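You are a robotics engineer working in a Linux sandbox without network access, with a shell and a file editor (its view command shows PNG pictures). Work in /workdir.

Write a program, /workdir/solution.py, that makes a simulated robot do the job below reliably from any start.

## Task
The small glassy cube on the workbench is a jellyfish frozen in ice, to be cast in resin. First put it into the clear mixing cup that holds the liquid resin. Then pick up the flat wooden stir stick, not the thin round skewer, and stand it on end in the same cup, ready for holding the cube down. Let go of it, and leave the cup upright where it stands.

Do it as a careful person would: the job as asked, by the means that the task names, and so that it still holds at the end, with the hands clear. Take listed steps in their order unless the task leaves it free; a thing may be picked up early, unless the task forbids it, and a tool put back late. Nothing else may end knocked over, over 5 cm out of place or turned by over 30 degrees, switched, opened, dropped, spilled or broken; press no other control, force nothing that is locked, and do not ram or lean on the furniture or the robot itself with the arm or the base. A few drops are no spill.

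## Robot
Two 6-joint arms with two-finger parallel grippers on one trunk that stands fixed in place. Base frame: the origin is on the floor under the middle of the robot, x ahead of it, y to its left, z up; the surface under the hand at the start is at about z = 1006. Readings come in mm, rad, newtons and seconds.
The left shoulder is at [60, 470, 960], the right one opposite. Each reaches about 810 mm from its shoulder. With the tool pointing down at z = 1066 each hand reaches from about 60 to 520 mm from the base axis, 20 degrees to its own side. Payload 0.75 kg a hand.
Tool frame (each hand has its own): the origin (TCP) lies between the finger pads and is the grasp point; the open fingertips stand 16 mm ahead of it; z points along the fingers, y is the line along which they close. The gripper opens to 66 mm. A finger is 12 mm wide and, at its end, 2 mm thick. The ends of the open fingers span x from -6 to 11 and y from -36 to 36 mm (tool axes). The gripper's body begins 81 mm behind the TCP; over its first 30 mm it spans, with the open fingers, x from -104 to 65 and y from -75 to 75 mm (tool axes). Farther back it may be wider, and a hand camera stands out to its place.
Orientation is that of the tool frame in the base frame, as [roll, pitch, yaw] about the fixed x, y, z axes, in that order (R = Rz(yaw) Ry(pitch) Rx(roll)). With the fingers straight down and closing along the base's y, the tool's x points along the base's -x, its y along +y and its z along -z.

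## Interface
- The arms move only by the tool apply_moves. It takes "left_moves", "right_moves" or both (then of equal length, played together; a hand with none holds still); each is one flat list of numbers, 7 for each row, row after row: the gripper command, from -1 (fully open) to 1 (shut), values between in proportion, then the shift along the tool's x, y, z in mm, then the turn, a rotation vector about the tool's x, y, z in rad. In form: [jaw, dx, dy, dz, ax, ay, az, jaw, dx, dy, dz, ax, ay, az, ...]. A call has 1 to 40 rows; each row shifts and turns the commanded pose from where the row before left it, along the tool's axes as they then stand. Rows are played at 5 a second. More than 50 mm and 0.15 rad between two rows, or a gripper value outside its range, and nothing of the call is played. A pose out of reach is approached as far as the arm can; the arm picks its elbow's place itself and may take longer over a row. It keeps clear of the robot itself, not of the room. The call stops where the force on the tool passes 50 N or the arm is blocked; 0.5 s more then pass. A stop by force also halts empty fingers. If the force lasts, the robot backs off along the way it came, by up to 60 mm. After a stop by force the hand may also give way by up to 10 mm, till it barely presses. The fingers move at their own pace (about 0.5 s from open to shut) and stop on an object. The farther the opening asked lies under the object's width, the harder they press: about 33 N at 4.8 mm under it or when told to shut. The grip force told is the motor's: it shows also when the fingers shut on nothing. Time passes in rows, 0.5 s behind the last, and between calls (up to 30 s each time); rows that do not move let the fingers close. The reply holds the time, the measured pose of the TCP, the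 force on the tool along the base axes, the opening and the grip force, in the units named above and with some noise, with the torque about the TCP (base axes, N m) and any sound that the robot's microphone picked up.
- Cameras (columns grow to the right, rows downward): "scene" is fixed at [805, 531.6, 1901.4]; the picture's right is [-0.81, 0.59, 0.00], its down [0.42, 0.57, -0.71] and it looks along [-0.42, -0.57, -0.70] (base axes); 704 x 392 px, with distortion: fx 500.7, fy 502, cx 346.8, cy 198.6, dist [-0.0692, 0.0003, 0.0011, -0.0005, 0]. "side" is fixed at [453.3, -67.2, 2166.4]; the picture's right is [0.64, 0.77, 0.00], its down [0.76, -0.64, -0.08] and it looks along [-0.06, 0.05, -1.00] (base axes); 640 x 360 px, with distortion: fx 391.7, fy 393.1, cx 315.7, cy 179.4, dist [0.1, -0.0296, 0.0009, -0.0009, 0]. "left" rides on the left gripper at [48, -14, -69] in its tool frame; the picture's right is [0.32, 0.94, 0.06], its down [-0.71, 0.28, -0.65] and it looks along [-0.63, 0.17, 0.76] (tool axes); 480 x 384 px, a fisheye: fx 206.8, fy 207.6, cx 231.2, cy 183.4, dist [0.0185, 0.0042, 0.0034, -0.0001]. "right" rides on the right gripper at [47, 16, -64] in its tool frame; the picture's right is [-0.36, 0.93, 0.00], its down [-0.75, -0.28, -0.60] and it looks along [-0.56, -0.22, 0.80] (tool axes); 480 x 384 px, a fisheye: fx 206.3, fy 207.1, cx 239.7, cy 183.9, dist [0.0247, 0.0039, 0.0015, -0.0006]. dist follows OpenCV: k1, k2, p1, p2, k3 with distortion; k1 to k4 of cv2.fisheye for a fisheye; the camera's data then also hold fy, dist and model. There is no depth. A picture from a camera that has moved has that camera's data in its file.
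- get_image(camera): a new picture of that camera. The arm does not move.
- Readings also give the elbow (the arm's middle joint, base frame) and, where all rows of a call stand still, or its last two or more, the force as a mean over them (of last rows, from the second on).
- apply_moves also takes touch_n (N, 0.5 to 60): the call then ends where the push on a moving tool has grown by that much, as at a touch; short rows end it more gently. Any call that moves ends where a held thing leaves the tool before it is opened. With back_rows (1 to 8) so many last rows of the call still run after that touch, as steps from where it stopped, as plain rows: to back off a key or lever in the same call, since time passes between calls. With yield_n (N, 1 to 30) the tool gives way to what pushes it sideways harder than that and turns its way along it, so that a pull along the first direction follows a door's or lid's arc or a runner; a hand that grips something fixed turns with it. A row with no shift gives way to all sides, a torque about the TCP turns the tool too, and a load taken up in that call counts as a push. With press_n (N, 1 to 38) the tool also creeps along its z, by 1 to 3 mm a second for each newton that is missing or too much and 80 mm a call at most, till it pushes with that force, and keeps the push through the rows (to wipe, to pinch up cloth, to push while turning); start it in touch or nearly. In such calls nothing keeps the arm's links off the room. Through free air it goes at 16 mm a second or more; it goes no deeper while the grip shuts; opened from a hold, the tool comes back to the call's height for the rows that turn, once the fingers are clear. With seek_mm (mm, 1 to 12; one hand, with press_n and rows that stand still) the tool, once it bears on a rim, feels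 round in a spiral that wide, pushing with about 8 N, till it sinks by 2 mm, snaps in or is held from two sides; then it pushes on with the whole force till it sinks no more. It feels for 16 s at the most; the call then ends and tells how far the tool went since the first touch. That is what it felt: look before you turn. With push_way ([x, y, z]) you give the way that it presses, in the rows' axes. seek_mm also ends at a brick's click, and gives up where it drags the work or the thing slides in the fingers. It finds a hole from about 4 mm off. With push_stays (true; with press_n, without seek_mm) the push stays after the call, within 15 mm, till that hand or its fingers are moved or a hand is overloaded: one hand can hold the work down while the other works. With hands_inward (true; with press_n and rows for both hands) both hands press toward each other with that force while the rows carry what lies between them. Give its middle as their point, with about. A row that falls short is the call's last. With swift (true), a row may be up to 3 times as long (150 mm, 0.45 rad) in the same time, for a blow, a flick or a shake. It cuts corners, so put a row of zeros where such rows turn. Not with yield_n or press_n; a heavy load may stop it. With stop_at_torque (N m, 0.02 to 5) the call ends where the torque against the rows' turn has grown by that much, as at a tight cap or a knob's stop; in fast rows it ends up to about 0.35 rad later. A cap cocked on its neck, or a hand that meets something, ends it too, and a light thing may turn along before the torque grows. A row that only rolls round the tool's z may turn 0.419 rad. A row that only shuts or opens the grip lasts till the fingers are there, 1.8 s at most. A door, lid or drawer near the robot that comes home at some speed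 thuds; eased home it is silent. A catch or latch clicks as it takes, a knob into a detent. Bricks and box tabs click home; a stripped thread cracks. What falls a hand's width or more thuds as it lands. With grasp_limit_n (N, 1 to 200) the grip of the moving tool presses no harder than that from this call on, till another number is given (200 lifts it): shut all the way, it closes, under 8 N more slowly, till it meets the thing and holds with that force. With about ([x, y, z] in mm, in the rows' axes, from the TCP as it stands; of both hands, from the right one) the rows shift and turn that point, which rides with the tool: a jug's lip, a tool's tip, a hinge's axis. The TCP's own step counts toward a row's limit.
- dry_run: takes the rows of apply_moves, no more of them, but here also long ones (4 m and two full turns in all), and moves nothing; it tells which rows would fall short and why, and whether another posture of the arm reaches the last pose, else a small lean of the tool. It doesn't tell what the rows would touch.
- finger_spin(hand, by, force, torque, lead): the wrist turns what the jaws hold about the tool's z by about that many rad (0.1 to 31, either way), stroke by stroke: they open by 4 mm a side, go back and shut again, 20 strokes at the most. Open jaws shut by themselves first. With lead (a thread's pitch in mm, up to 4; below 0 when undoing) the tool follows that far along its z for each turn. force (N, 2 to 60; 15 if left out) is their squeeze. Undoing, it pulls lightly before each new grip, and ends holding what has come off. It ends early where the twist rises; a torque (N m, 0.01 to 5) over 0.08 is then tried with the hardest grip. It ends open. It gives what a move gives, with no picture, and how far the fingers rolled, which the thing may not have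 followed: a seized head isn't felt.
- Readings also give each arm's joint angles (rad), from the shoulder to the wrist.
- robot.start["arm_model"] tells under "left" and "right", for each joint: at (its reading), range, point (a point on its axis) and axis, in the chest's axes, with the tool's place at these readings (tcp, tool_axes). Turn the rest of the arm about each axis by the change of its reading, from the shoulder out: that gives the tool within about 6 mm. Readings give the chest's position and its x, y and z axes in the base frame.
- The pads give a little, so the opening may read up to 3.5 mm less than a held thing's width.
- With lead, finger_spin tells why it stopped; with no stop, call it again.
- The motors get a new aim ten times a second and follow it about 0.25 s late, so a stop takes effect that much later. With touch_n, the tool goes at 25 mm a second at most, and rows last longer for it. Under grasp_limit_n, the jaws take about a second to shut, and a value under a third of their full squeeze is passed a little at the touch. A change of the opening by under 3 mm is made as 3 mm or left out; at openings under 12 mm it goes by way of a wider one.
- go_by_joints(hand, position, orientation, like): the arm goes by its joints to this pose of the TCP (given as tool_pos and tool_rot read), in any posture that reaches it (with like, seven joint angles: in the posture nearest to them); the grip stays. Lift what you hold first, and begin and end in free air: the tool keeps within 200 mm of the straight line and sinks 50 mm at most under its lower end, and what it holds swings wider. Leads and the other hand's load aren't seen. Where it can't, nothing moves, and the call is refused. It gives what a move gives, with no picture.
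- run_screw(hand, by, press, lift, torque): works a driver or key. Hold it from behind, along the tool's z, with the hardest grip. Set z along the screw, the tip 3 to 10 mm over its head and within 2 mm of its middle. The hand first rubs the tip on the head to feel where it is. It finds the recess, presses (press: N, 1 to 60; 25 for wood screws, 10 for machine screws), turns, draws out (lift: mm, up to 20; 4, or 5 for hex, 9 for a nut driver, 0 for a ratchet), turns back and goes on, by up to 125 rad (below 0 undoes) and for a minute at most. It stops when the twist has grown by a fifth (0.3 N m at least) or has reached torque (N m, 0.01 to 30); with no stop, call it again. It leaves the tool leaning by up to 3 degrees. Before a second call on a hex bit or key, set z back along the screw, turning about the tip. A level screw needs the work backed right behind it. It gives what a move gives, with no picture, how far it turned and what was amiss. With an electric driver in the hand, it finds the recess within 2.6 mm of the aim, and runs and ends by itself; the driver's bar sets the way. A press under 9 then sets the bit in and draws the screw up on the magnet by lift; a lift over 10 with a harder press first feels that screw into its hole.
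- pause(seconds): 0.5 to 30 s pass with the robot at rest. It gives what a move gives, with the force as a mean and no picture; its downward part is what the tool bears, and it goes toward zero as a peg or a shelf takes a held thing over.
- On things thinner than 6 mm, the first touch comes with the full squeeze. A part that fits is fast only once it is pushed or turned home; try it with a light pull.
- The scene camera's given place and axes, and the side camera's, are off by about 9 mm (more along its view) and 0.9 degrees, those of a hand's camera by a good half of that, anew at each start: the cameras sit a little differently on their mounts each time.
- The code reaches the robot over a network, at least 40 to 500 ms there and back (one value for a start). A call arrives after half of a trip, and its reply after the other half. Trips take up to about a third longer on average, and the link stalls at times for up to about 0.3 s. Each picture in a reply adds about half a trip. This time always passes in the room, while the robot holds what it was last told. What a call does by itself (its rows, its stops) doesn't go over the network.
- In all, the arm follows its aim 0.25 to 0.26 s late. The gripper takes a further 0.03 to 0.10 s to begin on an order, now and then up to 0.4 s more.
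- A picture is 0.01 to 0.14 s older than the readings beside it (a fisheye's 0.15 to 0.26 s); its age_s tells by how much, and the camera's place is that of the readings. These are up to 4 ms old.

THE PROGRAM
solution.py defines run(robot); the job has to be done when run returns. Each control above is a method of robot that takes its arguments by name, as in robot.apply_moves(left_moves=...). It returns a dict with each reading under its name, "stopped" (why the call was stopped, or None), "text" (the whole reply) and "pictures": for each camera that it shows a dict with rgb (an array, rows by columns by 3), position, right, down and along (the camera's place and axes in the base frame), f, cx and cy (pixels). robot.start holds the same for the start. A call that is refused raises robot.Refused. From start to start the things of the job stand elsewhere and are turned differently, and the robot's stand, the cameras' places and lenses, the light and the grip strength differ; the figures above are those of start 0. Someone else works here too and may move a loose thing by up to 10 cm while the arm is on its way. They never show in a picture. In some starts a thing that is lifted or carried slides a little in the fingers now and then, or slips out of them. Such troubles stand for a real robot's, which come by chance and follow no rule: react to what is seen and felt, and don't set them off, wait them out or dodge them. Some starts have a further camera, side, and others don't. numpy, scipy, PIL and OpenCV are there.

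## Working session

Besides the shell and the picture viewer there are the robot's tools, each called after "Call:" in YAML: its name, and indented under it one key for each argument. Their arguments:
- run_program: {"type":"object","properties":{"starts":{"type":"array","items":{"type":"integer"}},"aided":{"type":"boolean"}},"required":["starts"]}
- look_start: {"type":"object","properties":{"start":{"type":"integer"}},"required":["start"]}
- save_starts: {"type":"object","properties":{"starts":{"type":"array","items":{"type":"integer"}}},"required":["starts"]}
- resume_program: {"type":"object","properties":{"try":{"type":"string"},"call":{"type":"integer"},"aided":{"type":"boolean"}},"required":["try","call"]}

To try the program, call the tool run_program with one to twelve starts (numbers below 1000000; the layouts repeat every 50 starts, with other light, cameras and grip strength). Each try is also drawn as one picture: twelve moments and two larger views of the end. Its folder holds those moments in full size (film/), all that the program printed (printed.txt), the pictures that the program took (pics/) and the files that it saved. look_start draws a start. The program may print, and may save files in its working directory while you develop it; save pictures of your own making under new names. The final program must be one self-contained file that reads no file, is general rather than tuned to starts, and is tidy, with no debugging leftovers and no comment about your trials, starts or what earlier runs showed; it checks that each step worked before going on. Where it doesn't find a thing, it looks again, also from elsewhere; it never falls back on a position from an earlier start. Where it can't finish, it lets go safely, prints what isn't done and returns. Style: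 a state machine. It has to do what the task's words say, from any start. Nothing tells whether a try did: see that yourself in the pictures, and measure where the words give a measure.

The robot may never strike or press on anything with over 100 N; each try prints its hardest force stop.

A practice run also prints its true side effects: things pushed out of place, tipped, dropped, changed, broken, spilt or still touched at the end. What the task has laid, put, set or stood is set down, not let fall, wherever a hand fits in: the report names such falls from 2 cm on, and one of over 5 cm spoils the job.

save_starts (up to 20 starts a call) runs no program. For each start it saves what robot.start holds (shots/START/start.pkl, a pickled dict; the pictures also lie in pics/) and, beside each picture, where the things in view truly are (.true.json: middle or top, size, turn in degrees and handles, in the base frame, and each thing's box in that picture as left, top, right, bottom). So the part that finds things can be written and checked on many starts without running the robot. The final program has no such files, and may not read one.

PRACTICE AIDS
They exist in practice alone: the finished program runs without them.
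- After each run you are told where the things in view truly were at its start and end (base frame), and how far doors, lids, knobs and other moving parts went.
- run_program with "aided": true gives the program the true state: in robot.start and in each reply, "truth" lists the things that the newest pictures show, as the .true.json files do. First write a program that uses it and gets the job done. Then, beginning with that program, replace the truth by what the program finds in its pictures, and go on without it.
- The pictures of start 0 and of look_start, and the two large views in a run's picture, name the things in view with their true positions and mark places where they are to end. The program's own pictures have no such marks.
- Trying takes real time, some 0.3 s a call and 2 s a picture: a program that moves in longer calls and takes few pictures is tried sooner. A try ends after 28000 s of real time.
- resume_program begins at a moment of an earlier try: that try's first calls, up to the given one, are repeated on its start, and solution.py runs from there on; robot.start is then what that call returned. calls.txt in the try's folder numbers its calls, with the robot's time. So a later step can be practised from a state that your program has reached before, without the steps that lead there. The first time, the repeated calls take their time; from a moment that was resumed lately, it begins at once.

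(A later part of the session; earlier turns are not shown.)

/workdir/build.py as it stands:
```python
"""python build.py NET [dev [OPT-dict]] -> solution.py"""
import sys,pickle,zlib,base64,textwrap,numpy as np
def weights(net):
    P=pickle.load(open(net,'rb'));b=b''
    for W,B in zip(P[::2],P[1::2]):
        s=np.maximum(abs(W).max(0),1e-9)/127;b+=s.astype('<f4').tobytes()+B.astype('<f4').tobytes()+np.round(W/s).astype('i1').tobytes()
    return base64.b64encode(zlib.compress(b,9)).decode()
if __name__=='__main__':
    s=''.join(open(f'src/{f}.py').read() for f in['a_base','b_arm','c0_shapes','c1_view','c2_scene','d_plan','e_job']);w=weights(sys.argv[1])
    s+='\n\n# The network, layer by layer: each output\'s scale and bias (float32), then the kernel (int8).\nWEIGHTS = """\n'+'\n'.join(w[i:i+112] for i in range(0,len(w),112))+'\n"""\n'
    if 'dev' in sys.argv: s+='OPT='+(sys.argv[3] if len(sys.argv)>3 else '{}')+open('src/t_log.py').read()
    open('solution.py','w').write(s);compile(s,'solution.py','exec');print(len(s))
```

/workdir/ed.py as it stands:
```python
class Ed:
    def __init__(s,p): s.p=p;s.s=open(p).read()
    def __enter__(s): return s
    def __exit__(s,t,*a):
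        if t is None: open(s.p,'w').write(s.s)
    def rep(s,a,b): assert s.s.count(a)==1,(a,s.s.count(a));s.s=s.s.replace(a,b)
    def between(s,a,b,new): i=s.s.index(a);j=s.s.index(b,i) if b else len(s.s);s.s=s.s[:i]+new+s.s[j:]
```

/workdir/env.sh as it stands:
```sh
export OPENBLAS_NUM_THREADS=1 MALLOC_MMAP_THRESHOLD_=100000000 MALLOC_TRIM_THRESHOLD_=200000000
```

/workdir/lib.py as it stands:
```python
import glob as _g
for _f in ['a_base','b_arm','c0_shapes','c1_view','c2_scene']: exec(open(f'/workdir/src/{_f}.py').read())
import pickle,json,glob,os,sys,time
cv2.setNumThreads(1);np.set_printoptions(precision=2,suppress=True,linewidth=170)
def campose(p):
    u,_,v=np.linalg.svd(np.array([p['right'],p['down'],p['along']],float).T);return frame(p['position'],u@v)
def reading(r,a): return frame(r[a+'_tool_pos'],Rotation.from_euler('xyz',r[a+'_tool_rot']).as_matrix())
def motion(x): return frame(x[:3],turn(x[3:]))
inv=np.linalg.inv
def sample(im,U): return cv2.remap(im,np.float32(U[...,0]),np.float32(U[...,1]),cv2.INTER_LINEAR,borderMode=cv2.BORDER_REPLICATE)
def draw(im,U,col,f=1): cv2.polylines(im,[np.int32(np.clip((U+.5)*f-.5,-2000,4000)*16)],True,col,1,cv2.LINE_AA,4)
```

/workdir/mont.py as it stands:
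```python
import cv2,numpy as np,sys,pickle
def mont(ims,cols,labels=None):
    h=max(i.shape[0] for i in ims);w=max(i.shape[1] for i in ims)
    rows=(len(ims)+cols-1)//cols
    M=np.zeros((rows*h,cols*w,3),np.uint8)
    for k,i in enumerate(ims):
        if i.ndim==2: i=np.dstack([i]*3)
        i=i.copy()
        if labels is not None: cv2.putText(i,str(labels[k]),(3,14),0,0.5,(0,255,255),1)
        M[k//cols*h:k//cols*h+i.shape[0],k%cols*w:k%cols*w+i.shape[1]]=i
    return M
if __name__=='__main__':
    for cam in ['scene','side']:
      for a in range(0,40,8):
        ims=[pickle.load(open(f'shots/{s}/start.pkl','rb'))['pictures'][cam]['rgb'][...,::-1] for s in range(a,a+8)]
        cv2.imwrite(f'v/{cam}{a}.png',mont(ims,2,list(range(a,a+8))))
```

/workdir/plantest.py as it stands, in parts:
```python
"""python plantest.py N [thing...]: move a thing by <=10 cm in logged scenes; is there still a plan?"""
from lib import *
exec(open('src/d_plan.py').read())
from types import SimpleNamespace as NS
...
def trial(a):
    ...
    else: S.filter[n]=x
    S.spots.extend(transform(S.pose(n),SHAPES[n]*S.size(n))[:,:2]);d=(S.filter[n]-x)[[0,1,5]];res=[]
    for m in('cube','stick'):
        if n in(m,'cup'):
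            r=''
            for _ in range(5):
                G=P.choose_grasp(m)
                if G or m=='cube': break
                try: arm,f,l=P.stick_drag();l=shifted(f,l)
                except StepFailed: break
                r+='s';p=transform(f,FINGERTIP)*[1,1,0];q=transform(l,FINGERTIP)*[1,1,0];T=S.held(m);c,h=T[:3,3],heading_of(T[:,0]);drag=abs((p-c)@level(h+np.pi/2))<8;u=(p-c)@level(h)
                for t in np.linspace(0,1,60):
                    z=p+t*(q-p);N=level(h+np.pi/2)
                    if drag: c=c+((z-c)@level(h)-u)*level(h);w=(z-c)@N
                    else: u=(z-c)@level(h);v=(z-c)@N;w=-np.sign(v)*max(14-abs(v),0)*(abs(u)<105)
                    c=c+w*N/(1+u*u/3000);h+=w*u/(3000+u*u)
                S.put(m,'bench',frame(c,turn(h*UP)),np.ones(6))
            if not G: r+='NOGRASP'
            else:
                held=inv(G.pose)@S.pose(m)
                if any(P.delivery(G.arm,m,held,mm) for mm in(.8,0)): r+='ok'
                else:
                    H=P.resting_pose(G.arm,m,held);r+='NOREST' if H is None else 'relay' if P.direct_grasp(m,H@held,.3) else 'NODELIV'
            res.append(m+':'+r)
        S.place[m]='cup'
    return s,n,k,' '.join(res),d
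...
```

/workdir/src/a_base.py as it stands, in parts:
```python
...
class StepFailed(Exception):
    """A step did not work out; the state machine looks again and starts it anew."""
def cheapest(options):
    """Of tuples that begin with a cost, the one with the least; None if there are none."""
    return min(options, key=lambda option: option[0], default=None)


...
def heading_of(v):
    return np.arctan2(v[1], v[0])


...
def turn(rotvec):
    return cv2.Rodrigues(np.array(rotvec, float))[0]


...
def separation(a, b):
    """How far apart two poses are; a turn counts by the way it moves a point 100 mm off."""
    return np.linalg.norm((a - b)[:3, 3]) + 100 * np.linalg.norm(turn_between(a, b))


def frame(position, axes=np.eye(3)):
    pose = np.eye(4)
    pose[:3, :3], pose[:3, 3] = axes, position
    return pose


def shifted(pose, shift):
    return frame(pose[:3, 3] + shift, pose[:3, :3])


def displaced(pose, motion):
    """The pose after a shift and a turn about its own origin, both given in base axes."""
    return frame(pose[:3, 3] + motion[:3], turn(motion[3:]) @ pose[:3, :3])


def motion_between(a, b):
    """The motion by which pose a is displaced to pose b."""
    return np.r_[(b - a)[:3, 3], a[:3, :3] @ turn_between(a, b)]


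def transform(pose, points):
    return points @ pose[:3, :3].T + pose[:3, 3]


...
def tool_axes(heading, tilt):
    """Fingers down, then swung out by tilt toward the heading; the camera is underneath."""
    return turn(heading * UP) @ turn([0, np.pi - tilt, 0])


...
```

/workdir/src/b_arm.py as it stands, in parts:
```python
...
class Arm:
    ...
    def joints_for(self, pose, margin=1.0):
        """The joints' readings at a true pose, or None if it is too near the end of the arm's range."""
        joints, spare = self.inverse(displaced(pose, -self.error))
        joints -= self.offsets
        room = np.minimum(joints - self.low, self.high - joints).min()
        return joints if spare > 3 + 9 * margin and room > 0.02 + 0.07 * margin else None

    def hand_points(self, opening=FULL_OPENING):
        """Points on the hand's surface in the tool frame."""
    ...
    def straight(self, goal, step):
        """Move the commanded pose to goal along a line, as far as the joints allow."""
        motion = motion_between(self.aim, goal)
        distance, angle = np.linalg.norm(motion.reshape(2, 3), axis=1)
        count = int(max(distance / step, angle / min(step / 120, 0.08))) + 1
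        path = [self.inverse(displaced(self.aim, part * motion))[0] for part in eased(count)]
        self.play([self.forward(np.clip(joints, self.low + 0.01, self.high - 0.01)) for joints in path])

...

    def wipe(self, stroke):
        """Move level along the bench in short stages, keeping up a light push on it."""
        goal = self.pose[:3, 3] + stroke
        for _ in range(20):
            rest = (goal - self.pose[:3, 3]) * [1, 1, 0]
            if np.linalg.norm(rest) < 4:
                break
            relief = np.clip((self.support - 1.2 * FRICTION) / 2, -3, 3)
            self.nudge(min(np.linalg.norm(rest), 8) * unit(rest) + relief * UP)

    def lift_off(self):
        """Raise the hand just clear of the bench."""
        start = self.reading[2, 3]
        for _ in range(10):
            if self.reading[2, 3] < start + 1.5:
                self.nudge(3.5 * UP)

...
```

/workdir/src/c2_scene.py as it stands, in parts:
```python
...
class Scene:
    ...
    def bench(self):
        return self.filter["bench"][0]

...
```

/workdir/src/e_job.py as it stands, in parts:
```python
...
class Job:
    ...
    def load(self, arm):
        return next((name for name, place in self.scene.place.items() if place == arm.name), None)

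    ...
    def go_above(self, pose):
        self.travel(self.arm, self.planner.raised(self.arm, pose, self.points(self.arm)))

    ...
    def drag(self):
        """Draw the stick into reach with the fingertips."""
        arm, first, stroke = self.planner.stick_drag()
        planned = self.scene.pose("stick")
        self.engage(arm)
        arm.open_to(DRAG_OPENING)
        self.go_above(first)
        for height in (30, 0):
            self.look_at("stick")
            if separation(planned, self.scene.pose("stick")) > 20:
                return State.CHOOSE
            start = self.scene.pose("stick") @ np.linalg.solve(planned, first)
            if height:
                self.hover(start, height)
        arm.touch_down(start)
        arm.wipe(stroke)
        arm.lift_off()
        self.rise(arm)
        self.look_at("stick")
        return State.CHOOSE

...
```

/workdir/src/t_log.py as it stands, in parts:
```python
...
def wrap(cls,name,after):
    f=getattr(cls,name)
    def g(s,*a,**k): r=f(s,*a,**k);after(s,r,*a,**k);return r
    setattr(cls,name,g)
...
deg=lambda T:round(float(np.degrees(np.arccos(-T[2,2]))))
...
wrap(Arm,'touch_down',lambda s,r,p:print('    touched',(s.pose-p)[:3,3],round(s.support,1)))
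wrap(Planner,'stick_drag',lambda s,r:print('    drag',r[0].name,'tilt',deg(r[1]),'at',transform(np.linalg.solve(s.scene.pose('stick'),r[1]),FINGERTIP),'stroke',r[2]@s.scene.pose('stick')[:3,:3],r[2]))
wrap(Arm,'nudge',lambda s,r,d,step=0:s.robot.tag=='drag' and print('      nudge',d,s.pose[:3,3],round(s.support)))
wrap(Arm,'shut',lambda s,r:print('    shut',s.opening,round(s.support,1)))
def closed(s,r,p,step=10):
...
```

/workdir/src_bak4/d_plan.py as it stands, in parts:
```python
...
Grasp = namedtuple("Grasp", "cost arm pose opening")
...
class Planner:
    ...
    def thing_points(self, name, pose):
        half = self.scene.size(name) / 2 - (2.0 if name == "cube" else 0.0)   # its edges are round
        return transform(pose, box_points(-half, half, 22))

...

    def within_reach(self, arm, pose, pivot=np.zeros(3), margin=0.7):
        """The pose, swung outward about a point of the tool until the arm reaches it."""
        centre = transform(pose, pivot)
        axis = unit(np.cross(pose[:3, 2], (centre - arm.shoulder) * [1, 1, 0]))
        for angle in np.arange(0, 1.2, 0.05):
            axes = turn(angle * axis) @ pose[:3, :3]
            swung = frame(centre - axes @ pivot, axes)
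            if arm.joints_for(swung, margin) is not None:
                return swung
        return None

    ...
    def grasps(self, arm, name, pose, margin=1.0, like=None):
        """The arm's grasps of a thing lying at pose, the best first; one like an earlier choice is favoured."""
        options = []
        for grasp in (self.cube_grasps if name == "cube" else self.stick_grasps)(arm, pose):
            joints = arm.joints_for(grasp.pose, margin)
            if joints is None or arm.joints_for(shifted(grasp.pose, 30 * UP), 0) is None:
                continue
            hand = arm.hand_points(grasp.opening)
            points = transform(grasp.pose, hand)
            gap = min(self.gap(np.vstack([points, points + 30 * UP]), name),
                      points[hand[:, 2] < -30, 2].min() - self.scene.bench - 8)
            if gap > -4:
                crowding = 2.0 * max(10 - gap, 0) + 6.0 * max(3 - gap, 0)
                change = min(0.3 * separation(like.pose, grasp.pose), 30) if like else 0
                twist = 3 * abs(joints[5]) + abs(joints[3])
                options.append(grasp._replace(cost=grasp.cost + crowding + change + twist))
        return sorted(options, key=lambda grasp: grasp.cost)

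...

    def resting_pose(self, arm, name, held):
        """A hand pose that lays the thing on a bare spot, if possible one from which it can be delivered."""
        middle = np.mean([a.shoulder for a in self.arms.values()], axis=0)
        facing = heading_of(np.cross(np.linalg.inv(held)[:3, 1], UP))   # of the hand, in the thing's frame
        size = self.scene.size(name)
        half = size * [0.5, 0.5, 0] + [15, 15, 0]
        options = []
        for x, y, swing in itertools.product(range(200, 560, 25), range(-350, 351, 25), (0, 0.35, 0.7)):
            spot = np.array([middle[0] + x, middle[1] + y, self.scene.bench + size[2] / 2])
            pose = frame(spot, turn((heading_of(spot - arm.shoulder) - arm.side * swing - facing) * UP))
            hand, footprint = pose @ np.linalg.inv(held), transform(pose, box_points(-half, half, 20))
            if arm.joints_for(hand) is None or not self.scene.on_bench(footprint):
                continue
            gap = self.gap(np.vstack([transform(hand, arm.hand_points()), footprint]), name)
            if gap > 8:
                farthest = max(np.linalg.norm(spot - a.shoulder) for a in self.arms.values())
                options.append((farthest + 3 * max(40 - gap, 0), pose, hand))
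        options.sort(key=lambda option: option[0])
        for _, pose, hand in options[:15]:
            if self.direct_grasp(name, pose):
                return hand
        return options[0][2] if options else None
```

```bash
cd /workdir && cat label.py | head -90
```

```text
"""Targets and weights (half resolution) for one record."""
from recs import *
from net import CH,level_of
IX={n:i for i,n in enumerate(CH)};_R={}
def rays(lens):
    k=tuple(lens.focal)+tuple(lens.centre)
    if k not in _R:
        if len(_R)>8: _R.clear()
        w,h=lens.extent//2;U=np.stack(np.meshgrid(np.arange(w),np.arange(h)),-1).reshape(-1,2)*2+.5;q=(U-lens.centre)/lens.focal
        def mk(q):
            if not lens.fisheye: return unit(np.c_[q,np.ones(len(q))])
            a=np.linalg.norm(q,axis=1)+1e-9;return np.c_[q*(np.sin(a)/a)[:,None],np.cos(a)]
        for _ in range(9): q=q+.8*(U-lens.project(1000*mk(q)))/lens.focal
        _R[k]=mk(q).reshape(h,w,3).astype('f4')
    return _R[k]
def hit_planes(D,N,b):
    """first hit of rays from the origin with {N x<=b}"""
    lo=np.zeros(D.shape[:2],'f4');hi=np.full(D.shape[:2],1e6,'f4')
    for n,c in zip(np.float32(N),np.float32(b)):
        d=D@n+np.float32(1e-9);t=c/d;lo=np.maximum(lo,np.where(d<0,t,0));hi=np.minimum(hi,np.where(d>0,t,np.float32(1e6)))
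    return np.where(lo<hi,lo,np.float32(1e6))
def hit_box(D,T,lo,hi):
    N=np.r_[T[:3,:3].T,-T[:3,:3].T];return hit_planes(D,N,np.r_[hi,-np.array(lo)]+N@T[:3,3])
def hit_hull(D,P):
    from scipy.spatial import ConvexHull
    E=np.unique(ConvexHull(P).equations.round(4),axis=0);return hit_planes(D,E[:,:3],-E[:,3])
def hit_capsule(D,a,b,r):
    a=np.float32(a);v=np.float32(b-a);dv=D@v;da=D@a;s=np.clip((da*dv-a@v)/(v@v-dv*dv+1e-3),0,1);t=da+s*dv
    d2=a@a+2*s*(a@v)+s*s*(v@v)-t*t;return np.where((d2<r*r)&(t>r),t,np.float32(1e6))
def fill(U,shape,grow=1):
    """anti-aliased polygon, grown by `grow` full-resolution px"""
    h,w=shape;out=np.zeros((h,w),'f4');V=(np.clip(U,-3000,3000)+.5)/2
    x0,y0=np.maximum(np.floor(V.min(0))-3,0).astype(int);x1,y1=np.minimum(np.ceil(V.max(0))+3,[w,h]).astype(int)
    if x1<=x0 or y1<=y0: return out
    m=np.zeros(((y1-y0)*8,(x1-x0)*8),'u1');cv2.fillPoly(m,[np.int32(np.round(((V-[x0,y0])*8-.5)*16))],255,cv2.LINE_8,4)
    if grow: m=cv2.dilate(m,np.uint8(np.hypot(*np.mgrid[-4:5,-4:5])<=4*grow-.3))
    out[y0:y1,x0:x1]=cv2.resize(cv2.blur(m,(9,9)),(x1-x0,y1-y0),interpolation=cv2.INTER_AREA)/255;return out
def sil(lens,P,shape,grow=1):
    if unit(P)[:,2].max()<(.1 if lens.fisheye else .6): return np.zeros(shape,'f4')
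    Q=lens.outline(P,1.)@P
    if len(Q)>=160:
        ax=unit(unit(Q).mean(0));A=np.r_[Q,P];r=unit(np.array([ax[2],0,-ax[0]]));u=unit(A);fl=u@np.c_[r,np.cross(ax,r)]/np.maximum(u@ax,.02)[:,None]
        if(u@ax).min()>.05:
            hv=cv2.convexHull(np.float32(100*fl[len(Q):]),returnPoints=False).ravel()+len(Q);k=np.r_[:len(Q),hv];f=fl[k]-fl[k].mean(0);Q=A[k[np.argsort(np.arctan2(f[:,1],f[:,0]))]]
    return fill(lens.project(Q),shape,grow)
def dist_out(m): return 2*np.minimum(cv2.distanceTransform(np.uint8(m<.5),cv2.DIST_L2,3),1e4)
def grow(m,px): return dist_out(m.astype('f4'))<=px
def edge(m): return np.maximum(dist_out(m),dist_out(1-m))
def finger_parts(w,s):
    P=finger_wedge(0,1);E=P[:4]+(P[4:]-P[:4])*np.array([1.82,1.33,1.82,1.33])[:,None]
    K=np.array([[x,20.25+10*np.cos(t),-47.5+10*np.sin(t)] for x in(-24,24) for t in np.arange(12)*np.pi/6]);B=np.array([[x,y,z] for x in(-17,20.4) for y in(8,26.4) for z in(-55,-85)])
    return [(Q+[0,w/2,0])*[1,s,1] for Q in(np.r_[P,E],K,B)]
def robot_core(D,C,h,own):
    T=C@h['pose'];w=h['opening']/2;p=lambda x:transform(C,x);wrist=transform(T,np.array([0,0,-200.]))
    d=[hit_capsule(D,p(h['shoulder']),p(h['elbow']),35),hit_box(D,T,(-25,-73,-103),(25,73,-80))]
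    if not own: d+=[hit_capsule(D,p(h['elbow']),wrist,45),hit_capsule(D,wrist,transform(T,np.array([0,0,-110.])),40),hit_box(D,T,(-104,-21,-140),(30,21,-97))]
    if not own: d+=[hit_box(D,T,(-14,lo,-78),(17,hi,-40)) for lo,hi in((w+10,w+27),(-w-27,-w-10))]
    if not own: d+=[hit_box(D,T,(-15,lo,-50),(18,hi,16)) for lo,hi in((w,w+20),(-w-20,-w))]
    return np.min(d,0)<1e5
def robot_depth(D,C,h,own):
    T=C@h['pose'];w=h['opening']/2;p=lambda x:transform(C,x);wrist=transform(T,np.array([0,0,-200.]))
    d=[hit_capsule(D,p(h['shoulder']),p(h['elbow']),55),hit_capsule(D,p(h['shoulder']),p(h['shoulder']-[0,0,50]),85),hit_box(D,T,(-38,-88,-112),(38,88,-70))]
    if not own: d+=[hit_capsule(D,p(h['elbow']),wrist,65),hit_capsule(D,wrist,transform(T,np.array([0,0,-110.])),58),hit_box(D,T,(-115,-35,-150),(72,35,-85)),hit_box(D,T,(25,-35,-90),(72,35,-50))]
    if not own: d+=[hit_box(D,T,(-30,lo,-100),(30,hi,22)) for lo,hi in((w-5,w+40),(-w-40,-w+5))]
    return np.min(d,0)
def labels(r,pic=None):
    pic=pic or picture(r);lens=Lens(pic);D=rays(lens);sh=D.shape[:2];C=inv(r['pose']);f=lens.focal[0];rough=r['band'][0]>0
    Y=np.zeros(sh+(8,),'f4');W=np.ones(sh+(8,),'f4');small=cv2.resize(pic['rgb'],sh[::-1],interpolation=cv2.INTER_AREA).astype('f4');lev=level_of(pic['rgb']);g=small.mean(2)/lev
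    depth=np.min([robot_depth(D,C,h,a==r['cam']) for a,h in r['hands'].items()],0);hull=depth<1e5
    dark=np.clip((.6-g)/.15+.5,0,1)*(small.max(2)-small.min(2)<.25*small.max(2)+14);hid=hull*dark;sure=np.any([robot_core(D,C,h,a==r['cam']) for a,h in r['hands'].items()],0);wh=np.where(hull,np.where((hid>.1)&~sure|(hid<.9)&sure&(g<.75),0,.2),1).astype('f4');core=np.zeros(sh,'f4');border=np.zeros(sh,bool)
    if r['cam'] in r['hands']:
        h=r['hands'][r['cam']];T=C@h['pose'];ang=np.arccos(np.clip(D[...,2],-1,1));top=np.zeros(sh,bool);top[:sh[0]//2]=1
        B=np.int32(ang*200);m=np.bincount(B[top],g[top],400)/np.maximum(np.bincount(B[top],minlength=400),1);k=200+np.argmax((m[198:358]+m[197:357]-m[201:361]-m[202:362])*(m[203:363]<.1)*(m[203:363]>0))
        if m[k+3]<.1: border=B>=k
        tips=np.zeros(sh,bool)
        for s in(-1,1):
            P=finger_wedge(h['opening'],s)
            for k,Q in enumerate(finger_parts(h['opening'],s)):
                Q=transform(T,Q);m=sil(lens,Q,sh);core=np.maximum(core,m);depth=np.minimum(depth,np.where(m>.3,50,1e6) if k else cv2.erode(hit_hull(D,Q),np.ones((3,3))))
            tips|=grow(sil(lens,transform(T,np.r_[P[:4],P[:4]+(P[4:]-P[:4])*.7]),sh),10)
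        if r['own']:
            hid=np.where(tips,core,np.maximum(hid,core));wh[core>.5]=.25;wh[edge(core)<5]*=.3;wh[tips]=1
        else:
            near=edge(core)<28;hid=np.where(near,dark,np.maximum(hid,core));wh[near]=.03;depth[near]=50;core=core*~near
        hid[border]=1;wh[border]=.3;depth[border]=0;wh[edge(border.astype('f4'))<4]*=.2
    S={};Z={}
    for n,t in r['things'].items():
        T=C@t['pose'];c=T[:3,3]
        if t['known']: S[n]=sil(lens,transform(T,SHAPES[n]*t['size']),sh);Z[n]=np.minimum(cv2.erode(hit_box(D,T,-t['size']/2,t['size']/2),np.ones((5,5))),np.linalg.norm(c)+120)
        else: S[n]=np.float32(D@unit(c)>np.sqrt(max(1-((t['size'].max()*(.8 if n!='stick' else .53))/np.linalg.norm(c))**2,0)));Z[n]=np.linalg.norm(c)+60
```

```bash
cd /workdir && . ./env.sh && cp fixedcams.pkl fixedcams_old.pkl && (nohup sh -c 'python fitstart.py > fitstart.log 2>&1 && python relabel.py nets/r2.pkl pack > relabel3.log 2>&1; echo finished >> relabel3.log' >/dev/null 2>&1 &) ; 
cat > /tmp/e1.py <<'EOF'
from ed import Ed
with Ed('src/d_plan.py') as e:
    e.between('    def touches(self','    def resting_pose','''    def touches(self, arm):
        """Poses in which the arm's fingertips rest on top of the stick."""
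        stick, size = self.scene.pose("stick"), self.scene.size("stick")
        hand, angles = arm.hand_points(DRAG_OPENING), np.linspace(-1.6, 1.6, 5)
        for along, swing, tilt, roll in itertools.product(angles / 4, angles, (0.15, 0.4, 0.65), angles):
            spot = transform(stick, size * [along, 0, 0.5])
            axes = tool_axes(heading_of(spot - arm.shoulder) + swing, tilt) @ turn((roll + swing) * UP)
            pose = self.within_reach(arm, frame(spot - axes @ FINGERTIP, axes), FINGERTIP, 1.5)
            if pose is not None:
                pose = shifted(pose, (spot[2] - transform(pose, hand)[:, 2].min()) * UP)
                gap = self.hand_gap(pose, hand, "stick")
                if gap > 3:
                    yield Grasp(30 * pose[2, 2] + 3 * max(15 - gap, 0), arm, pose, DRAG_OPENING)

    def slides(self):
        """Free ways for the stick over the bench, each with its cost."""
        pose, steps = self.scene.pose("stick"), (-80, -45, -20, -8, 0, 8, 20, 45, 80)
        for ahead, aside, angle in itertools.product(steps, steps, np.linspace(-0.6, 0.6, 7)):
            motion = np.r_[pose[:2, :2] @ [ahead, aside], 0, angle * UP]
            way = [displaced(pose, part * motion) for part in np.linspace(0, 1, 7)]
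            gaps = np.array([self.gap(self.thing_points("stick", p), "stick") for p in way])
            length = separation(pose, way[-1])
            if length > 15 and gaps.min() > min(gaps[0], 5) - 1:
                yield 0.2 * length + 3 * np.maximum(10 - gaps, 0).mean(), way

    def stick_drag(self):
        """An arm, and its poses as the fingertips draw the stick to where it can be gripped."""
        touches = sorted((touch for arm in self.arms.values() for touch in self.touches(arm)),
                         key=lambda touch: touch.cost)
        options = []
        for cost, way in self.slides():
            for effort, arm, start, opening in touches:
                poses = way @ np.linalg.solve(way[0], start)
                if any(arm.joints_for(pose) is None for pose in poses[::-1]):
                    continue
                gap = min(self.hand_gap(pose, arm.hand_points(opening), "stick") for pose in poses[::3])
                if gap > 3:
                    grasps = self.grasps(arm, "stick", way[-1], 2.0)
                    outlook = (grasps[0].cost + 60 / np.sqrt(len(grasps)) if grasps
                               else np.linalg.norm(way[-1][:3, 3] - arm.shoulder))
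                    options.append((cost + effort + 3 * max(15 - gap, 0) + outlook, arm, poses))
                    break
        if not options:
            raise StepFailed("no hand reaches the stick")
        return cheapest(options)[1:]

''')
    e.rep('''            hand = arm.hand_points(grasp.opening)
            points = transform(grasp.pose, hand)
            gap = min(self.gap(np.vstack([points, points + 30 * UP]), name),
                      points[hand[:, 2] < -30, 2].min() - self.scene.bench - 8)
''','''            gap = self.hand_gap(grasp.pose, arm.hand_points(grasp.opening), name)
''')
    e.rep('''    def within_reach(self''','''    def hand_gap(self, pose, hand, target):
        """The room round a hand that comes down to this pose; only its fingers may near the bench."""
        points = transform(pose, hand)
        return min(self.gap(np.vstack([points, points + 30 * UP]), target),
                   points[hand[:, 2] < -30, 2].min() - self.scene.bench - 8)

    def within_reach(self''')
with Ed('src/b_arm.py') as e:
    e.between('    def wipe(self','    def lift_off','''    def wipe(self, poses):
        """Move over the bench by the steps between these poses, keeping up a light push on it."""
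        for last, pose in zip([poses[0], *poses], poses):
            relief = np.clip((self.support - 1.2 * FRICTION) / 2, -3, 3)
            self.straight(shifted(displaced(self.aim, motion_between(last, pose)), relief * UP), 6)

''')
with Ed('src/e_job.py') as e:
    e.rep('arm, first, stroke = self.planner.stick_drag()','arm, poses = self.planner.stick_drag()')
    e.rep('self.go_above(first)','self.go_above(poses[0])')
    e.rep('np.linalg.solve(planned, first)','np.linalg.solve(planned, poses[0])')
    e.rep('arm.wipe(stroke)','arm.wipe(poses)')
with Ed('src/t_log.py') as e:
    e.between("wrap(Planner,'stick_drag'","wrap(Arm,'shut'",'''def dragged(s,r):
    T=s.scene.pose('stick');A=r[1][-1]@np.linalg.solve(r[1][0],T);m=motion_between(T,A);print('    drag',r[0].name,'tilt',deg(r[1][0]),'at',transform(np.linalg.solve(T,r[1][0]),FINGERTIP),'by',m[:3]@T[:3,:3],round(57*m[5]),'to',A[:3,3],round(57*heading_of(A[:,0])),'gaps',[round(s.gap(s.thing_points('stick',p),'stick')) for p in(T,A)])
wrap(Planner,'stick_drag',dragged)
wrap(Job,'drag',lambda s,r:print('    now',s.scene.pose('stick')[:3,3],round(57*heading_of(s.scene.pose('stick')[:,0]))))
wrap(Arm,'straight',lambda s,r,d,step=0:s.robot.tag=='drag' and print('      at',s.pose[:3,3],round(57*heading_of(s.pose[:,1])),round(s.support)))
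''')
with Ed('plantest.py') as e:
    e.between("                try: arm,f,l=","            if not G: r+=","""                try: t0=time.time();arm,W=P.stick_drag()
                except StepFailed: break
                r+='s';T=S.pose(m);A=W[-1]@inv(W[0])@T;S.put(m,'bench',frame(A[:3,3]*[1,1,0],A[:3,:3]),np.ones(6));q=motion_between(T,A)
                if not k: print(s,arm.name,'at',transform(inv(T)@W[0],FINGERTIP).round(),(q[:3]@T[:3,:3]).round(),round(q[5],2),[round(P.gap(P.thing_points(m,p),m)) for p in(T,A)],round(time.time()-t0,1),'s')
""")
EOF
PYTHONPATH=. python /tmp/e1.py && time python plantest.py 0
```

```text
30 right at [-83.   0.   4.] [-45.   0.   0.] -0.6 [7, 17] 6.2 s
34 right at [-83.   0.   3.] [-20.   0.   0.] -0.4 [7, 15] 19.9 s
('cup', 'cube:ok stick:ok') 36 
('cup', 'cube:ok stick:sok') 3 [(30, 0, 0, 0), (32, 0, 0, 0), (34, 0, 0, 0)]
real	1m26.932s
user	1m29.657s
sys	0m0.117s
```

```bash
cd /workdir && . ./env.sh && python build.py nets/r2.pkl dev && cat fitstart.log | tail -5 | cut -c1-300
```

```text
342920
bamboo skewer 45 [-0.46 -0.3   0.49  0.72] [0.59 0.45 0.49 0.56] 0.044444444444444446
spare mixing cup 22 [ 1.54  1.22 -1.46 -1.4 ] [0.43 0.76 0.48 0.98] 0.0
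scene 140 [ 0.17 -1.36 -0.95 -0.18  0.04 -0.  ] [5.21 4.46 8.72 0.46 0.53 0.48]
side 140 [ 0.75 -0.91  0.38 -0.13  0.03  0.01] [3.49 3.72 5.86 0.29 0.29 0.3 ]
Counter({'sanding block': 664, 'jellyfish ice cube': 560, 'mixing cup': 560, 'stir stick': 560, 'stick tin': 472, 'kitchen scale tare button': 204, 'ice cube mould': 200, 'hard felt polishing block': 180, 'blue dye bottle cap': 168, 'kitchen scale': 160, 'measuring beaker': 140, 'tongs': 140, 'bambo
```

Call:
run_program:
  starts: [430,432,434]
  aided: true

```text
start 430: the program ran to its end; ended at 820 s after 694 calls; force stops 0; side effects: none; picture: runs/037_start430/film.png
truly, at the start (base frame, mm): jellyfish ice cube middle [558.0, -275.0, 1042.0], turned 96.0 degrees; mixing cup middle [687.0, -372.0, 1088.0], turned -86.0 degrees; stir stick middle [600.0, -572.0, 1024.0], turned -93.0 degrees; stick tin middle [544.0, -578.0, 1080.0], turned -55.0 degrees; measuring beaker middle [642.0, 402.0, 1060.0], turned -87.0 degrees; blue dye bottle cap middle [671.0, -277.0, 1135.0], turned -50.0 degrees; blue dye bottle middle [671.0, -277.0, 1081.0], turned -50.0 degrees
truly, at the end (base frame, mm): jellyfish ice cube middle [704.0, -371.0, 1098.0], turned -87.0 degrees; mixing cup middle [689.0, -372.0, 1088.0], turned -85.0 degrees; stir stick middle [658.0, -376.0, 1124.0], turned -131.0 degrees; stick tin middle [524.0, -575.0, 1080.0], turned -57.0 degrees; blue dye bottle cap middle [671.0, -277.0, 1135.0], turned -50.0 degrees; measuring beaker middle [642.0, 402.0, 1060.0], turned -87.0 degrees
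truly, parts that move: kitchen scale tare button slides from 0 (shut) to 2 (open) mm: -0 at the start, -0 to -0 on the way, -0 at the end
Done: put the cube into the cup
Done: stand the stir stick in the cup

start 432: the program ran to its end; ended at 656 s after 729 calls; force stops 0; side effects: none; picture: runs/037_start432/film.png
truly, at the start (base frame, mm): jellyfish ice cube middle [457.0, 578.0, 1031.0], turned 179.0 degrees; mixing cup middle [689.0, 417.0, 1077.0], turned -142.0 degrees; stir stick middle [653.0, 194.0, 1013.0], turned -89.0 degrees; vent valve middle [681.0, -418.0, 1184.0], turned to 0.0 degrees (shut 0.0, open 90.0); pump valve middle [698.0, -501.0, 1184.0], turned to 0.0 degrees (shut 0.0, open 90.0)
truly, at the end (base frame, mm): jellyfish ice cube middle [696.0, 416.0, 1085.0], turned 173.0 degrees; mixing cup middle [689.0, 417.0, 1077.0], turned -142.0 degrees; stir stick middle [649.0, 197.0, 1013.0], turned -92.0 degrees; stick tin middle [595.0, 211.0, 1068.0], turned -142.0 degrees; vent valve middle [681.0, -418.0, 1184.0], turned to 0.0 degrees (shut 0.0, open 90.0)
truly, parts that move: vent valve turns from 0 (shut) to 90 (open) degrees: 0 at the start, 0 to 0 on the way, 0 at the end; pump valve turns from 0 (shut) to 90 (open) degrees: 0 at the start, 0 to 0 on the way, 0 at the end; kitchen scale tare button slides from 0 (shut) to 2 (open) mm: -0 at the start, -0 to -0 on the way, -0 at the end
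Done: put the cube into the cup
Not done: stand the stir stick in the cup

start 434: the program ran to its end; ended at 250 s after 230 calls; force stops 0; side effects: none; picture: runs/037_start434/film.png
truly, at the start (base frame, mm): jellyfish ice cube middle [455.0, -66.0, 1006.0], turned 44.0 degrees; mixing cup middle [645.0, -174.0, 1052.0], turned 21.0 degrees; stir stick middle [629.0, -413.0, 988.0], turned -85.0 degrees; stick tin middle [572.0, -406.0, 1044.0], turned -81.0 degrees; measuring beaker middle [586.0, 548.0, 1023.0], turned -42.0 degrees; ice cube mould middle [635.0, 437.0, 1014.0], turned -27.0 degrees
truly, at the end (base frame, mm): jellyfish ice cube middle [656.0, -170.0, 1062.0], turned 26.0 degrees; mixing cup middle [645.0, -174.0, 1052.0], turned 21.0 degrees; stir stick middle [617.0, -188.0, 1089.0], turned -156.0 degrees; stick tin middle [563.0, -407.0, 1044.0], turned -83.0 degrees
truly, parts that move: kitchen scale tare button slides from 0 (shut) to 2 (open) mm: -0 at the start, -0 to -0 on the way, -0 at the end
Done: put the cube into the cup
Done: stand the stir stick in the cup
```

```bash
cd /workdir && for s in 430 432 434; do echo == $s; grep -E "drag |now |touched" runs/037_start$s/out.txt | head -18; done; sed -n '/^DRAG/,/^CHOOSE/p' runs/037_start432/out.txt | head -32
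```

```text
== 430
    drag right tilt 38 at [-83.3  -0.    5.3] by [-20.  -8.   0.] -34 to [ 605.5 -596.4 1024.3] 53 gaps [7, 11]
    touched [ 0.7 -2.4  0.1] 1.3
    now [ 574.6 -579.  1024.2] 74
    drag right tilt 23 at [-82.8   0.    3.8] by [  0. -20.   0.] -11 to [ 594.  -583.7 1024.2] 63 gaps [3, 18]
    touched [ 2.9 -2.1  0.5] 1.3
    now [ 579.3 -581.9 1024.4] 72
    touched [-1.   1.3  1.8] 5.8
== 432
    drag left tilt 33 at [82.7  0.   5.2] by [20. -8.  0.] 34 to [ 654.2  215.2 1012.7] 124 gaps [2, 2]
    touched [0.5 1.9 0.6] -1.8
    now [ 647.   195.8 1011.1] 90
    drag left tilt 33 at [82.7  0.   5.2] by [20. -8.  0.] 34 to [ 654.7  216.5 1010.7] 124 gaps [4, 4]
    touched [3.1 0.9 0.7] 1.6
    now [ 647.   196.9 1010. ] 90
    drag left tilt 33 at [82.8  0.   5.2] by [20. -8.  0.] 34 to [ 654.8  217.3 1009.1] 124 gaps [4, 5]
    touched [2.4 0.7 0.8] 0.8
    now [ 647.1  197.1 1008.8] 90
    drag left tilt 33 at [82.8  0.   5.2] by [20. -8.  0.] 34 to [ 655.2  217.3 1008.4] 124 gaps [4, 5]
    touched [2.9 1.9 1. ] -4.1
    now [ 647.4  197.1 1008.3] 89
    drag left tilt 33 at [82.8 -0.   5.2] by [20. -8.  0.] 34 to [ 655.4  217.5 1008. ] 124 gaps [4, 5]
    touched [-1.7  0.6  1.4] -0.4
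    now [ 646.7  197.3 1007.8] 90
    drag left tilt 33 at [82.9  0.   5.2] by [20. -8.  0.] 34 to [ 654.3  217.7 1007.4] 124 gaps [4, 5]
    touched [0.9 1.6 1.2] 5.1
    now [ 646.2  197.6 1007.3] 89
== 434
    drag right tilt 11 at [-83.1   0.    2.5] by [-20.  -0.   0.] -23 to [ 631.7 -432.3  983. ] 72 gaps [6, 15]
    touched [1.8 0.  2.4] 1.0
    now [ 613.2 -422.7  983.6] 85
    touched [ 0.5 -0.9  1.5] 4.1
DRAG 89 t 82.2 cpu 14.6
    drag left tilt 33 at [82.7  0.   5.2] by [20. -8.  0.] 34 to [ 654.2  215.2 1012.7] 124 gaps [2, 2]
    look 96 51 cup:+993.[-6.4  0.1 -2.3] stick:M+8747[-6.   1.3 -0.8] tin:+9889[-6.1  2.  -1.3]
      at [ 640.6  281.3 1054.6] -10 -4
      at [ 640.4  281.3 1057.7] -10 3
    look 103 55 cup:+991.[-6.2  0.8 -3.5] stick:+8749[-5.9  0.8 -2.1] tin:+988.[-5.9  2.6 -2.5]
      at [ 642.4  282.7 1032.1] -9 5
      at [ 642.2  282.8 1031.9] -9 6
      at [ 642.   282.8 1031.9] -9 7
      at [ 641.8  283.  1031.4] -9 7
      at [ 641.6  283.1 1031.4] -9 8
      at [ 641.5  283.1 1031.2] -9 9
      at [ 641.6  283.1 1031.2] -9 10
      at [ 641.6  283.1 1031.3] -8 11
      at [ 640.6  283.2 1031.7] -8 -2
    touched [0.5 1.9 0.6] -1.8
      at [ 640.6  283.2 1031.3] -8 13
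      at [ 636.1  284.2 1031.1] -3 10
      at [ 628.   285.8 1031. ] 3 10
      at [ 621.   286.2 1028.3] 9 8
      at [ 616.5  286.6 1028.3] 15 6
      at [ 611.4  286.7 1028.4] 21 11
      at [ 606.3  286.7 1028.2] 27 11
      at [ 605.9  286.7 1028.3] 26 7
      at [ 603.3  286.8 1028.5] 26 1
      at [ 601.1  286.5 1028.7] 26 0
      at [ 599.1  286.6 1028.7] 26 -3
      at [ 597.2  285.6 1029.7] 25 -5
      at [ 601.3  281.3 1191.7] 29 -7
    look 130 59 cup:+994.[-6.3  1.  -3.2] stick:M+8745[-6.   1.8 -1.9] tin:+9489[-5.4  2.5 -2.3]
    now [ 647.   195.8 1011.1] 90
CHOOSE 130 t 122.3 cpu 18.9
```

```bash
cd /workdir && . ./env.sh && mkdir -p src_drag && cp src/*.py src_drag/ && for f in b_arm d_plan e_job t_log; do cp src_bak4/$f.py src/; done; diff -rq src src_bak4
sed -n '/def stick_sweep/,/def resting_pose/p' src/d_plan.py; sed -n '/def sweep/,/def approach/p' src/e_job.py; grep -l SWEEP runs/*/out.txt | tr '\n' ' '; cat relabel3.log | tail -3; ls -lt data | head -3
```

```text
    def stick_sweep(self):
        """An arm, and two poses between which its shut fingertips swing an end of the stick into reach."""
        pose, (length, width, _) = self.scene.pose("stick"), self.scene.size("stick")
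        options = []
        for arm, end, angle in itertools.product(self.arms.values(), (-1, 1), (0.3, 0.45)):
            along = end * level(heading_of(pose[:, 0]))
            sense = np.sign(np.cross(UP, along) @ (arm.shoulder - pose[:3, 3]))
            pull = sense * np.cross(UP, along)
            after = self.grasps(arm, "stick", frame(pose[:3, 3], turn(sense * angle * UP) @ pose[:3, :3]), 2.0)
            hand = arm.hand_points(0)
            for inset, lean, roll in itertools.product((16, 26), (0, 0.2, 0.4), (-2.1, -1.1, 1.1, 2.1)):
                spot = pose[:3, 3] + (length / 2 - inset) * along - (width / 2 + 12) * pull
                axes = turn(lean * np.cross(UP, along)) @ tool_axes(heading_of(-pull), 0.2) @ turn(roll * UP)
                first = self.within_reach(arm, frame(spot - axes @ FINGERTIP, axes), FINGERTIP, 1.5)
                if first is None:
                    continue
                first = shifted(first, (self.scene.bench - transform(first, hand)[:, 2].min()) * UP)
                last = shifted(first, (10 + (length / 2 - inset) * np.tan(angle)) * pull)
                gap = min(self.gap(transform(first, hand), "stick"), self.gap(transform(last, hand), "stick"),
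                          transform(first, hand[hand[:, 2] < -30])[:, 2].min() - self.scene.bench)
                if gap > 0:
                    cost = (after[0].cost if after else 100) + 30 * angle + 3 * max(14 - gap, 0)
                    options.append((cost - 0.2 * inset - 20 * abs(first[2, 2]) + abs(roll), arm, first, last))
        if not options:
            raise StepFailed("no hand reaches the stick")
        return cheapest(options)[1:]

    def resting_pose(self, arm, name, held):
    def sweep(self):
        """Swing an end of the stick into reach with the fingertips."""
        arm, first, last = self.planner.stick_sweep()
        planned, stroke = self.scene.pose("stick"), (last - first)[:3, 3]
        self.engage(arm)
        arm.open_to(7)
        self.go_above(first)
        for height in (30, 0):
            self.look_at("stick")
            if separation(planned, self.scene.pose("stick")) > 20:
                return State.CHOOSE
            start = self.scene.pose("stick") @ np.linalg.solve(planned, first)
            if height:
                self.hover(start, height)
        arm.touch_down(start)
        arm.nudge(stroke, 5)
        arm.nudge(40 * UP - 0.2 * stroke)
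        self.rise(arm)
        self.look_at("stick")
        return State.CHOOSE

    def approach(self):
runs/024_start230/out.txt runs/024_start232/out.txt runs/024_start234/out.txt runs/035_start351/out.txt runs/035_start380/out.txt runs/035_start382/out.txt finished
total 1003220
-rw-r--r-- 1 agent agent   590250 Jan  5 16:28 shots_339.pkl
-rw-r--r-- 1 agent agent   520055 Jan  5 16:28 shots_338.pkl
```

```bash
cd /workdir && . ./env.sh && cat vnet.py | head -30; tail -3 train2.log; ls data | wc -l; for r in 024_start230 024_start232 024_start234 035_start380 035_start382; do echo == $r; grep -cE "^SWEEP" runs/$r/out.txt; sed -n '/^SWEEP/,/^APPROACH/p' runs/$r/out.txt | grep -E "touched|grasp" | cut -c1-120; done; cat when.py
```

```text
"""python vnet.py NET|lab SRC i,j,k [scale]"""
from relabel import *
from mont import mont
def show(items,P=None,f=.73,cols=4,out='v/a.png'):
    ims=[]
    for r in items:
        p=picture(r);Y=net.predict(P,p['rgb']) if P else (lambda Y,W:Y/255*(W>0))(*labels(r,p));rgb=p['rgb']
        if r['cam'][0]=='s':
            u=Lens(p).project(transform(inv(r['pose']),np.mean([t['pose'][:3,3] for t in r['things'].values()],0)[None]))[0];x=int(np.clip(u[0]-240,0,rgb.shape[1]-480))//2;rgb=rgb[:384,2*x:2*x+480];Y=Y[:192,x:x+240]
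        ims.append(overlay(rgb,Y,None,f))
    cv2.imwrite(out,mont(ims,cols,[f"{r['start']}:{r['i']} {r['tag']}" for r in items]))
if __name__=='__main__':
    R=(fitted if sys.argv[1]=='lab' else load)(sys.argv[2]);f=float(sys.argv[4]) if len(sys.argv)>4 else 1
    show([R[int(i)] for i in sys.argv[3].split(',')],None if sys.argv[1]=='lab' else pickle.load(open(sys.argv[1],'rb')),f,int(3.01/f))
10800 1204 IoU [84.7 79.  81.7 78.2 82.5 80.5 66.8 37.7] sq [14.3 11.9 58.7 45.2 14.3 47.7 31.9 33.6]
11400 1268 IoU [82.8 81.4 85.  79.8 81.4 81.3 70.3 40.1] sq [11.2 10.  38.3 34.3 18.8 48.3 30.1 31.3]
12000 1330 IoU [86.5 80.5 85.2 81.8 85.  81.8 72.3 41.5] sq [11.4 11.9 40.6 29.3 13.4 41.2 26.6 29.1]
211
== 024_start230
1
    touched [-1.2 -0.6  0.5] 7.1
    grasp ('right', 16, 'tilt', 30, array([ 570.1, -496.3, 1041.6]), 'changed', None, 'tip', array([ -80.6,   38. , -125
== 024_start232
1
    touched [-0.7  1.   3.4] -2.1
    grasp ('left', 20, 'tilt', 34, array([ 609.1,  277.1, 1027.6]), 'changed', None, 'tip', array([ -99.3,   25.9, -135.
== 024_start234
1
    touched [ 0.9 -3.   0.7] 5.4
    grasp ('right', 43, 'tilt', 30, array([ 606.1, -496.3, 1003.2]), 'changed', None, 'tip', array([ -74.2,  -37.8, -138
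== 035_start380
2
    touched [2.7 0.9 1. ] -0.4
    grasp ('right', 17, 'tilt', 30, array([ 573.5, -494.9, 1041. ]), 'changed', None, 'tip', array([ -84.7,   34. , -142
    touched [2.1 0.7 0.5] 4.8
    grasp ('right', 17, 'tilt', 30, array([ 557.3, -437. , 1041.1]), 'changed', None, 'tip', array([ -74.4,   27.8, -149
== 035_start382
1
    touched [-0.3 -0.4  4.5] 4.9
    grasp ('left', 15, 'tilt', 30, array([ 610.5,  272.3, 1028.6]), 'changed', None, 'tip', array([ -80.6,   26.3, -151.
"""when.py RUNS... : at which looks things other than cube/stick moved"""
import pickle,sys,numpy as np
for d in sys.argv[1:]:
    L=pickle.load(open(d+'/log.pkl','rb'));last={}
    for i,l in enumerate(L):
        for t in l['truth'] or []:
            n=t['name']
            if n in('jellyfish ice cube','stir stick','sanding block') or 'size' not in t: continue
            v=np.r_[t['centre'],t['yaw']]
            if n in last and 0<abs(v-last[n][0]).max()<90: print(d[5:],n,last[n][1:],'->',(i,l['tag']),v-last[n][0])
            last[n]=(v,i,l['tag'])
```

```bash
cd /workdir && . ./env.sh && python - <<'EOF'
import pickle
L=pickle.load(open('runs/035_start382/log.pkl','rb'))
print([(i,l['cam'],l['tag']) for i,l in enumerate(L) if l['cam']=='left'])
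EOF
```

```text
[(2, 'left', 'start'), (6, 'left', 'withdraw'), (11, 'left', 'withdraw'), (15, 'left', 'withdraw'), (19, 'left', 'withdraw'), (23, 'left', 'withdraw'), (24, 'left', 'approach'), (25, 'left', 'approach'), (26, 'left', 'approach'), (27, 'left', 'grip'), (31, 'left', 'lift'), (35, 'left', 'carry'), (39, 'left', 'carry'), (43, 'left', 'verify'), (47, 'left', 'choose'), (48, 'left', 'choose'), (52, 'left', 'choose'), (53, 'left', 'sweep'), (54, 'left', 'sweep'), (55, 'left', 'sweep'), (56, 'left', 'approach'), (57, 'left', 'approach'), (58, 'left', 'approach'), (59, 'left', 'grip'), (63, 'left', 'lift'), (67, 'left', 'carry'), (71, 'left', 'carry'), (75, 'left', 'verify')]
```

```bash
cd /workdir && . ./env.sh && python vnet.py lab runs/035_start382 11,15,19,35,43,48,54,67,75 .75 && (nohup python train.py nets/r3.pkl 26000 0.009 nets/r2.pkl > train3.log 2>&1 &)
```

```text
(no output)
```

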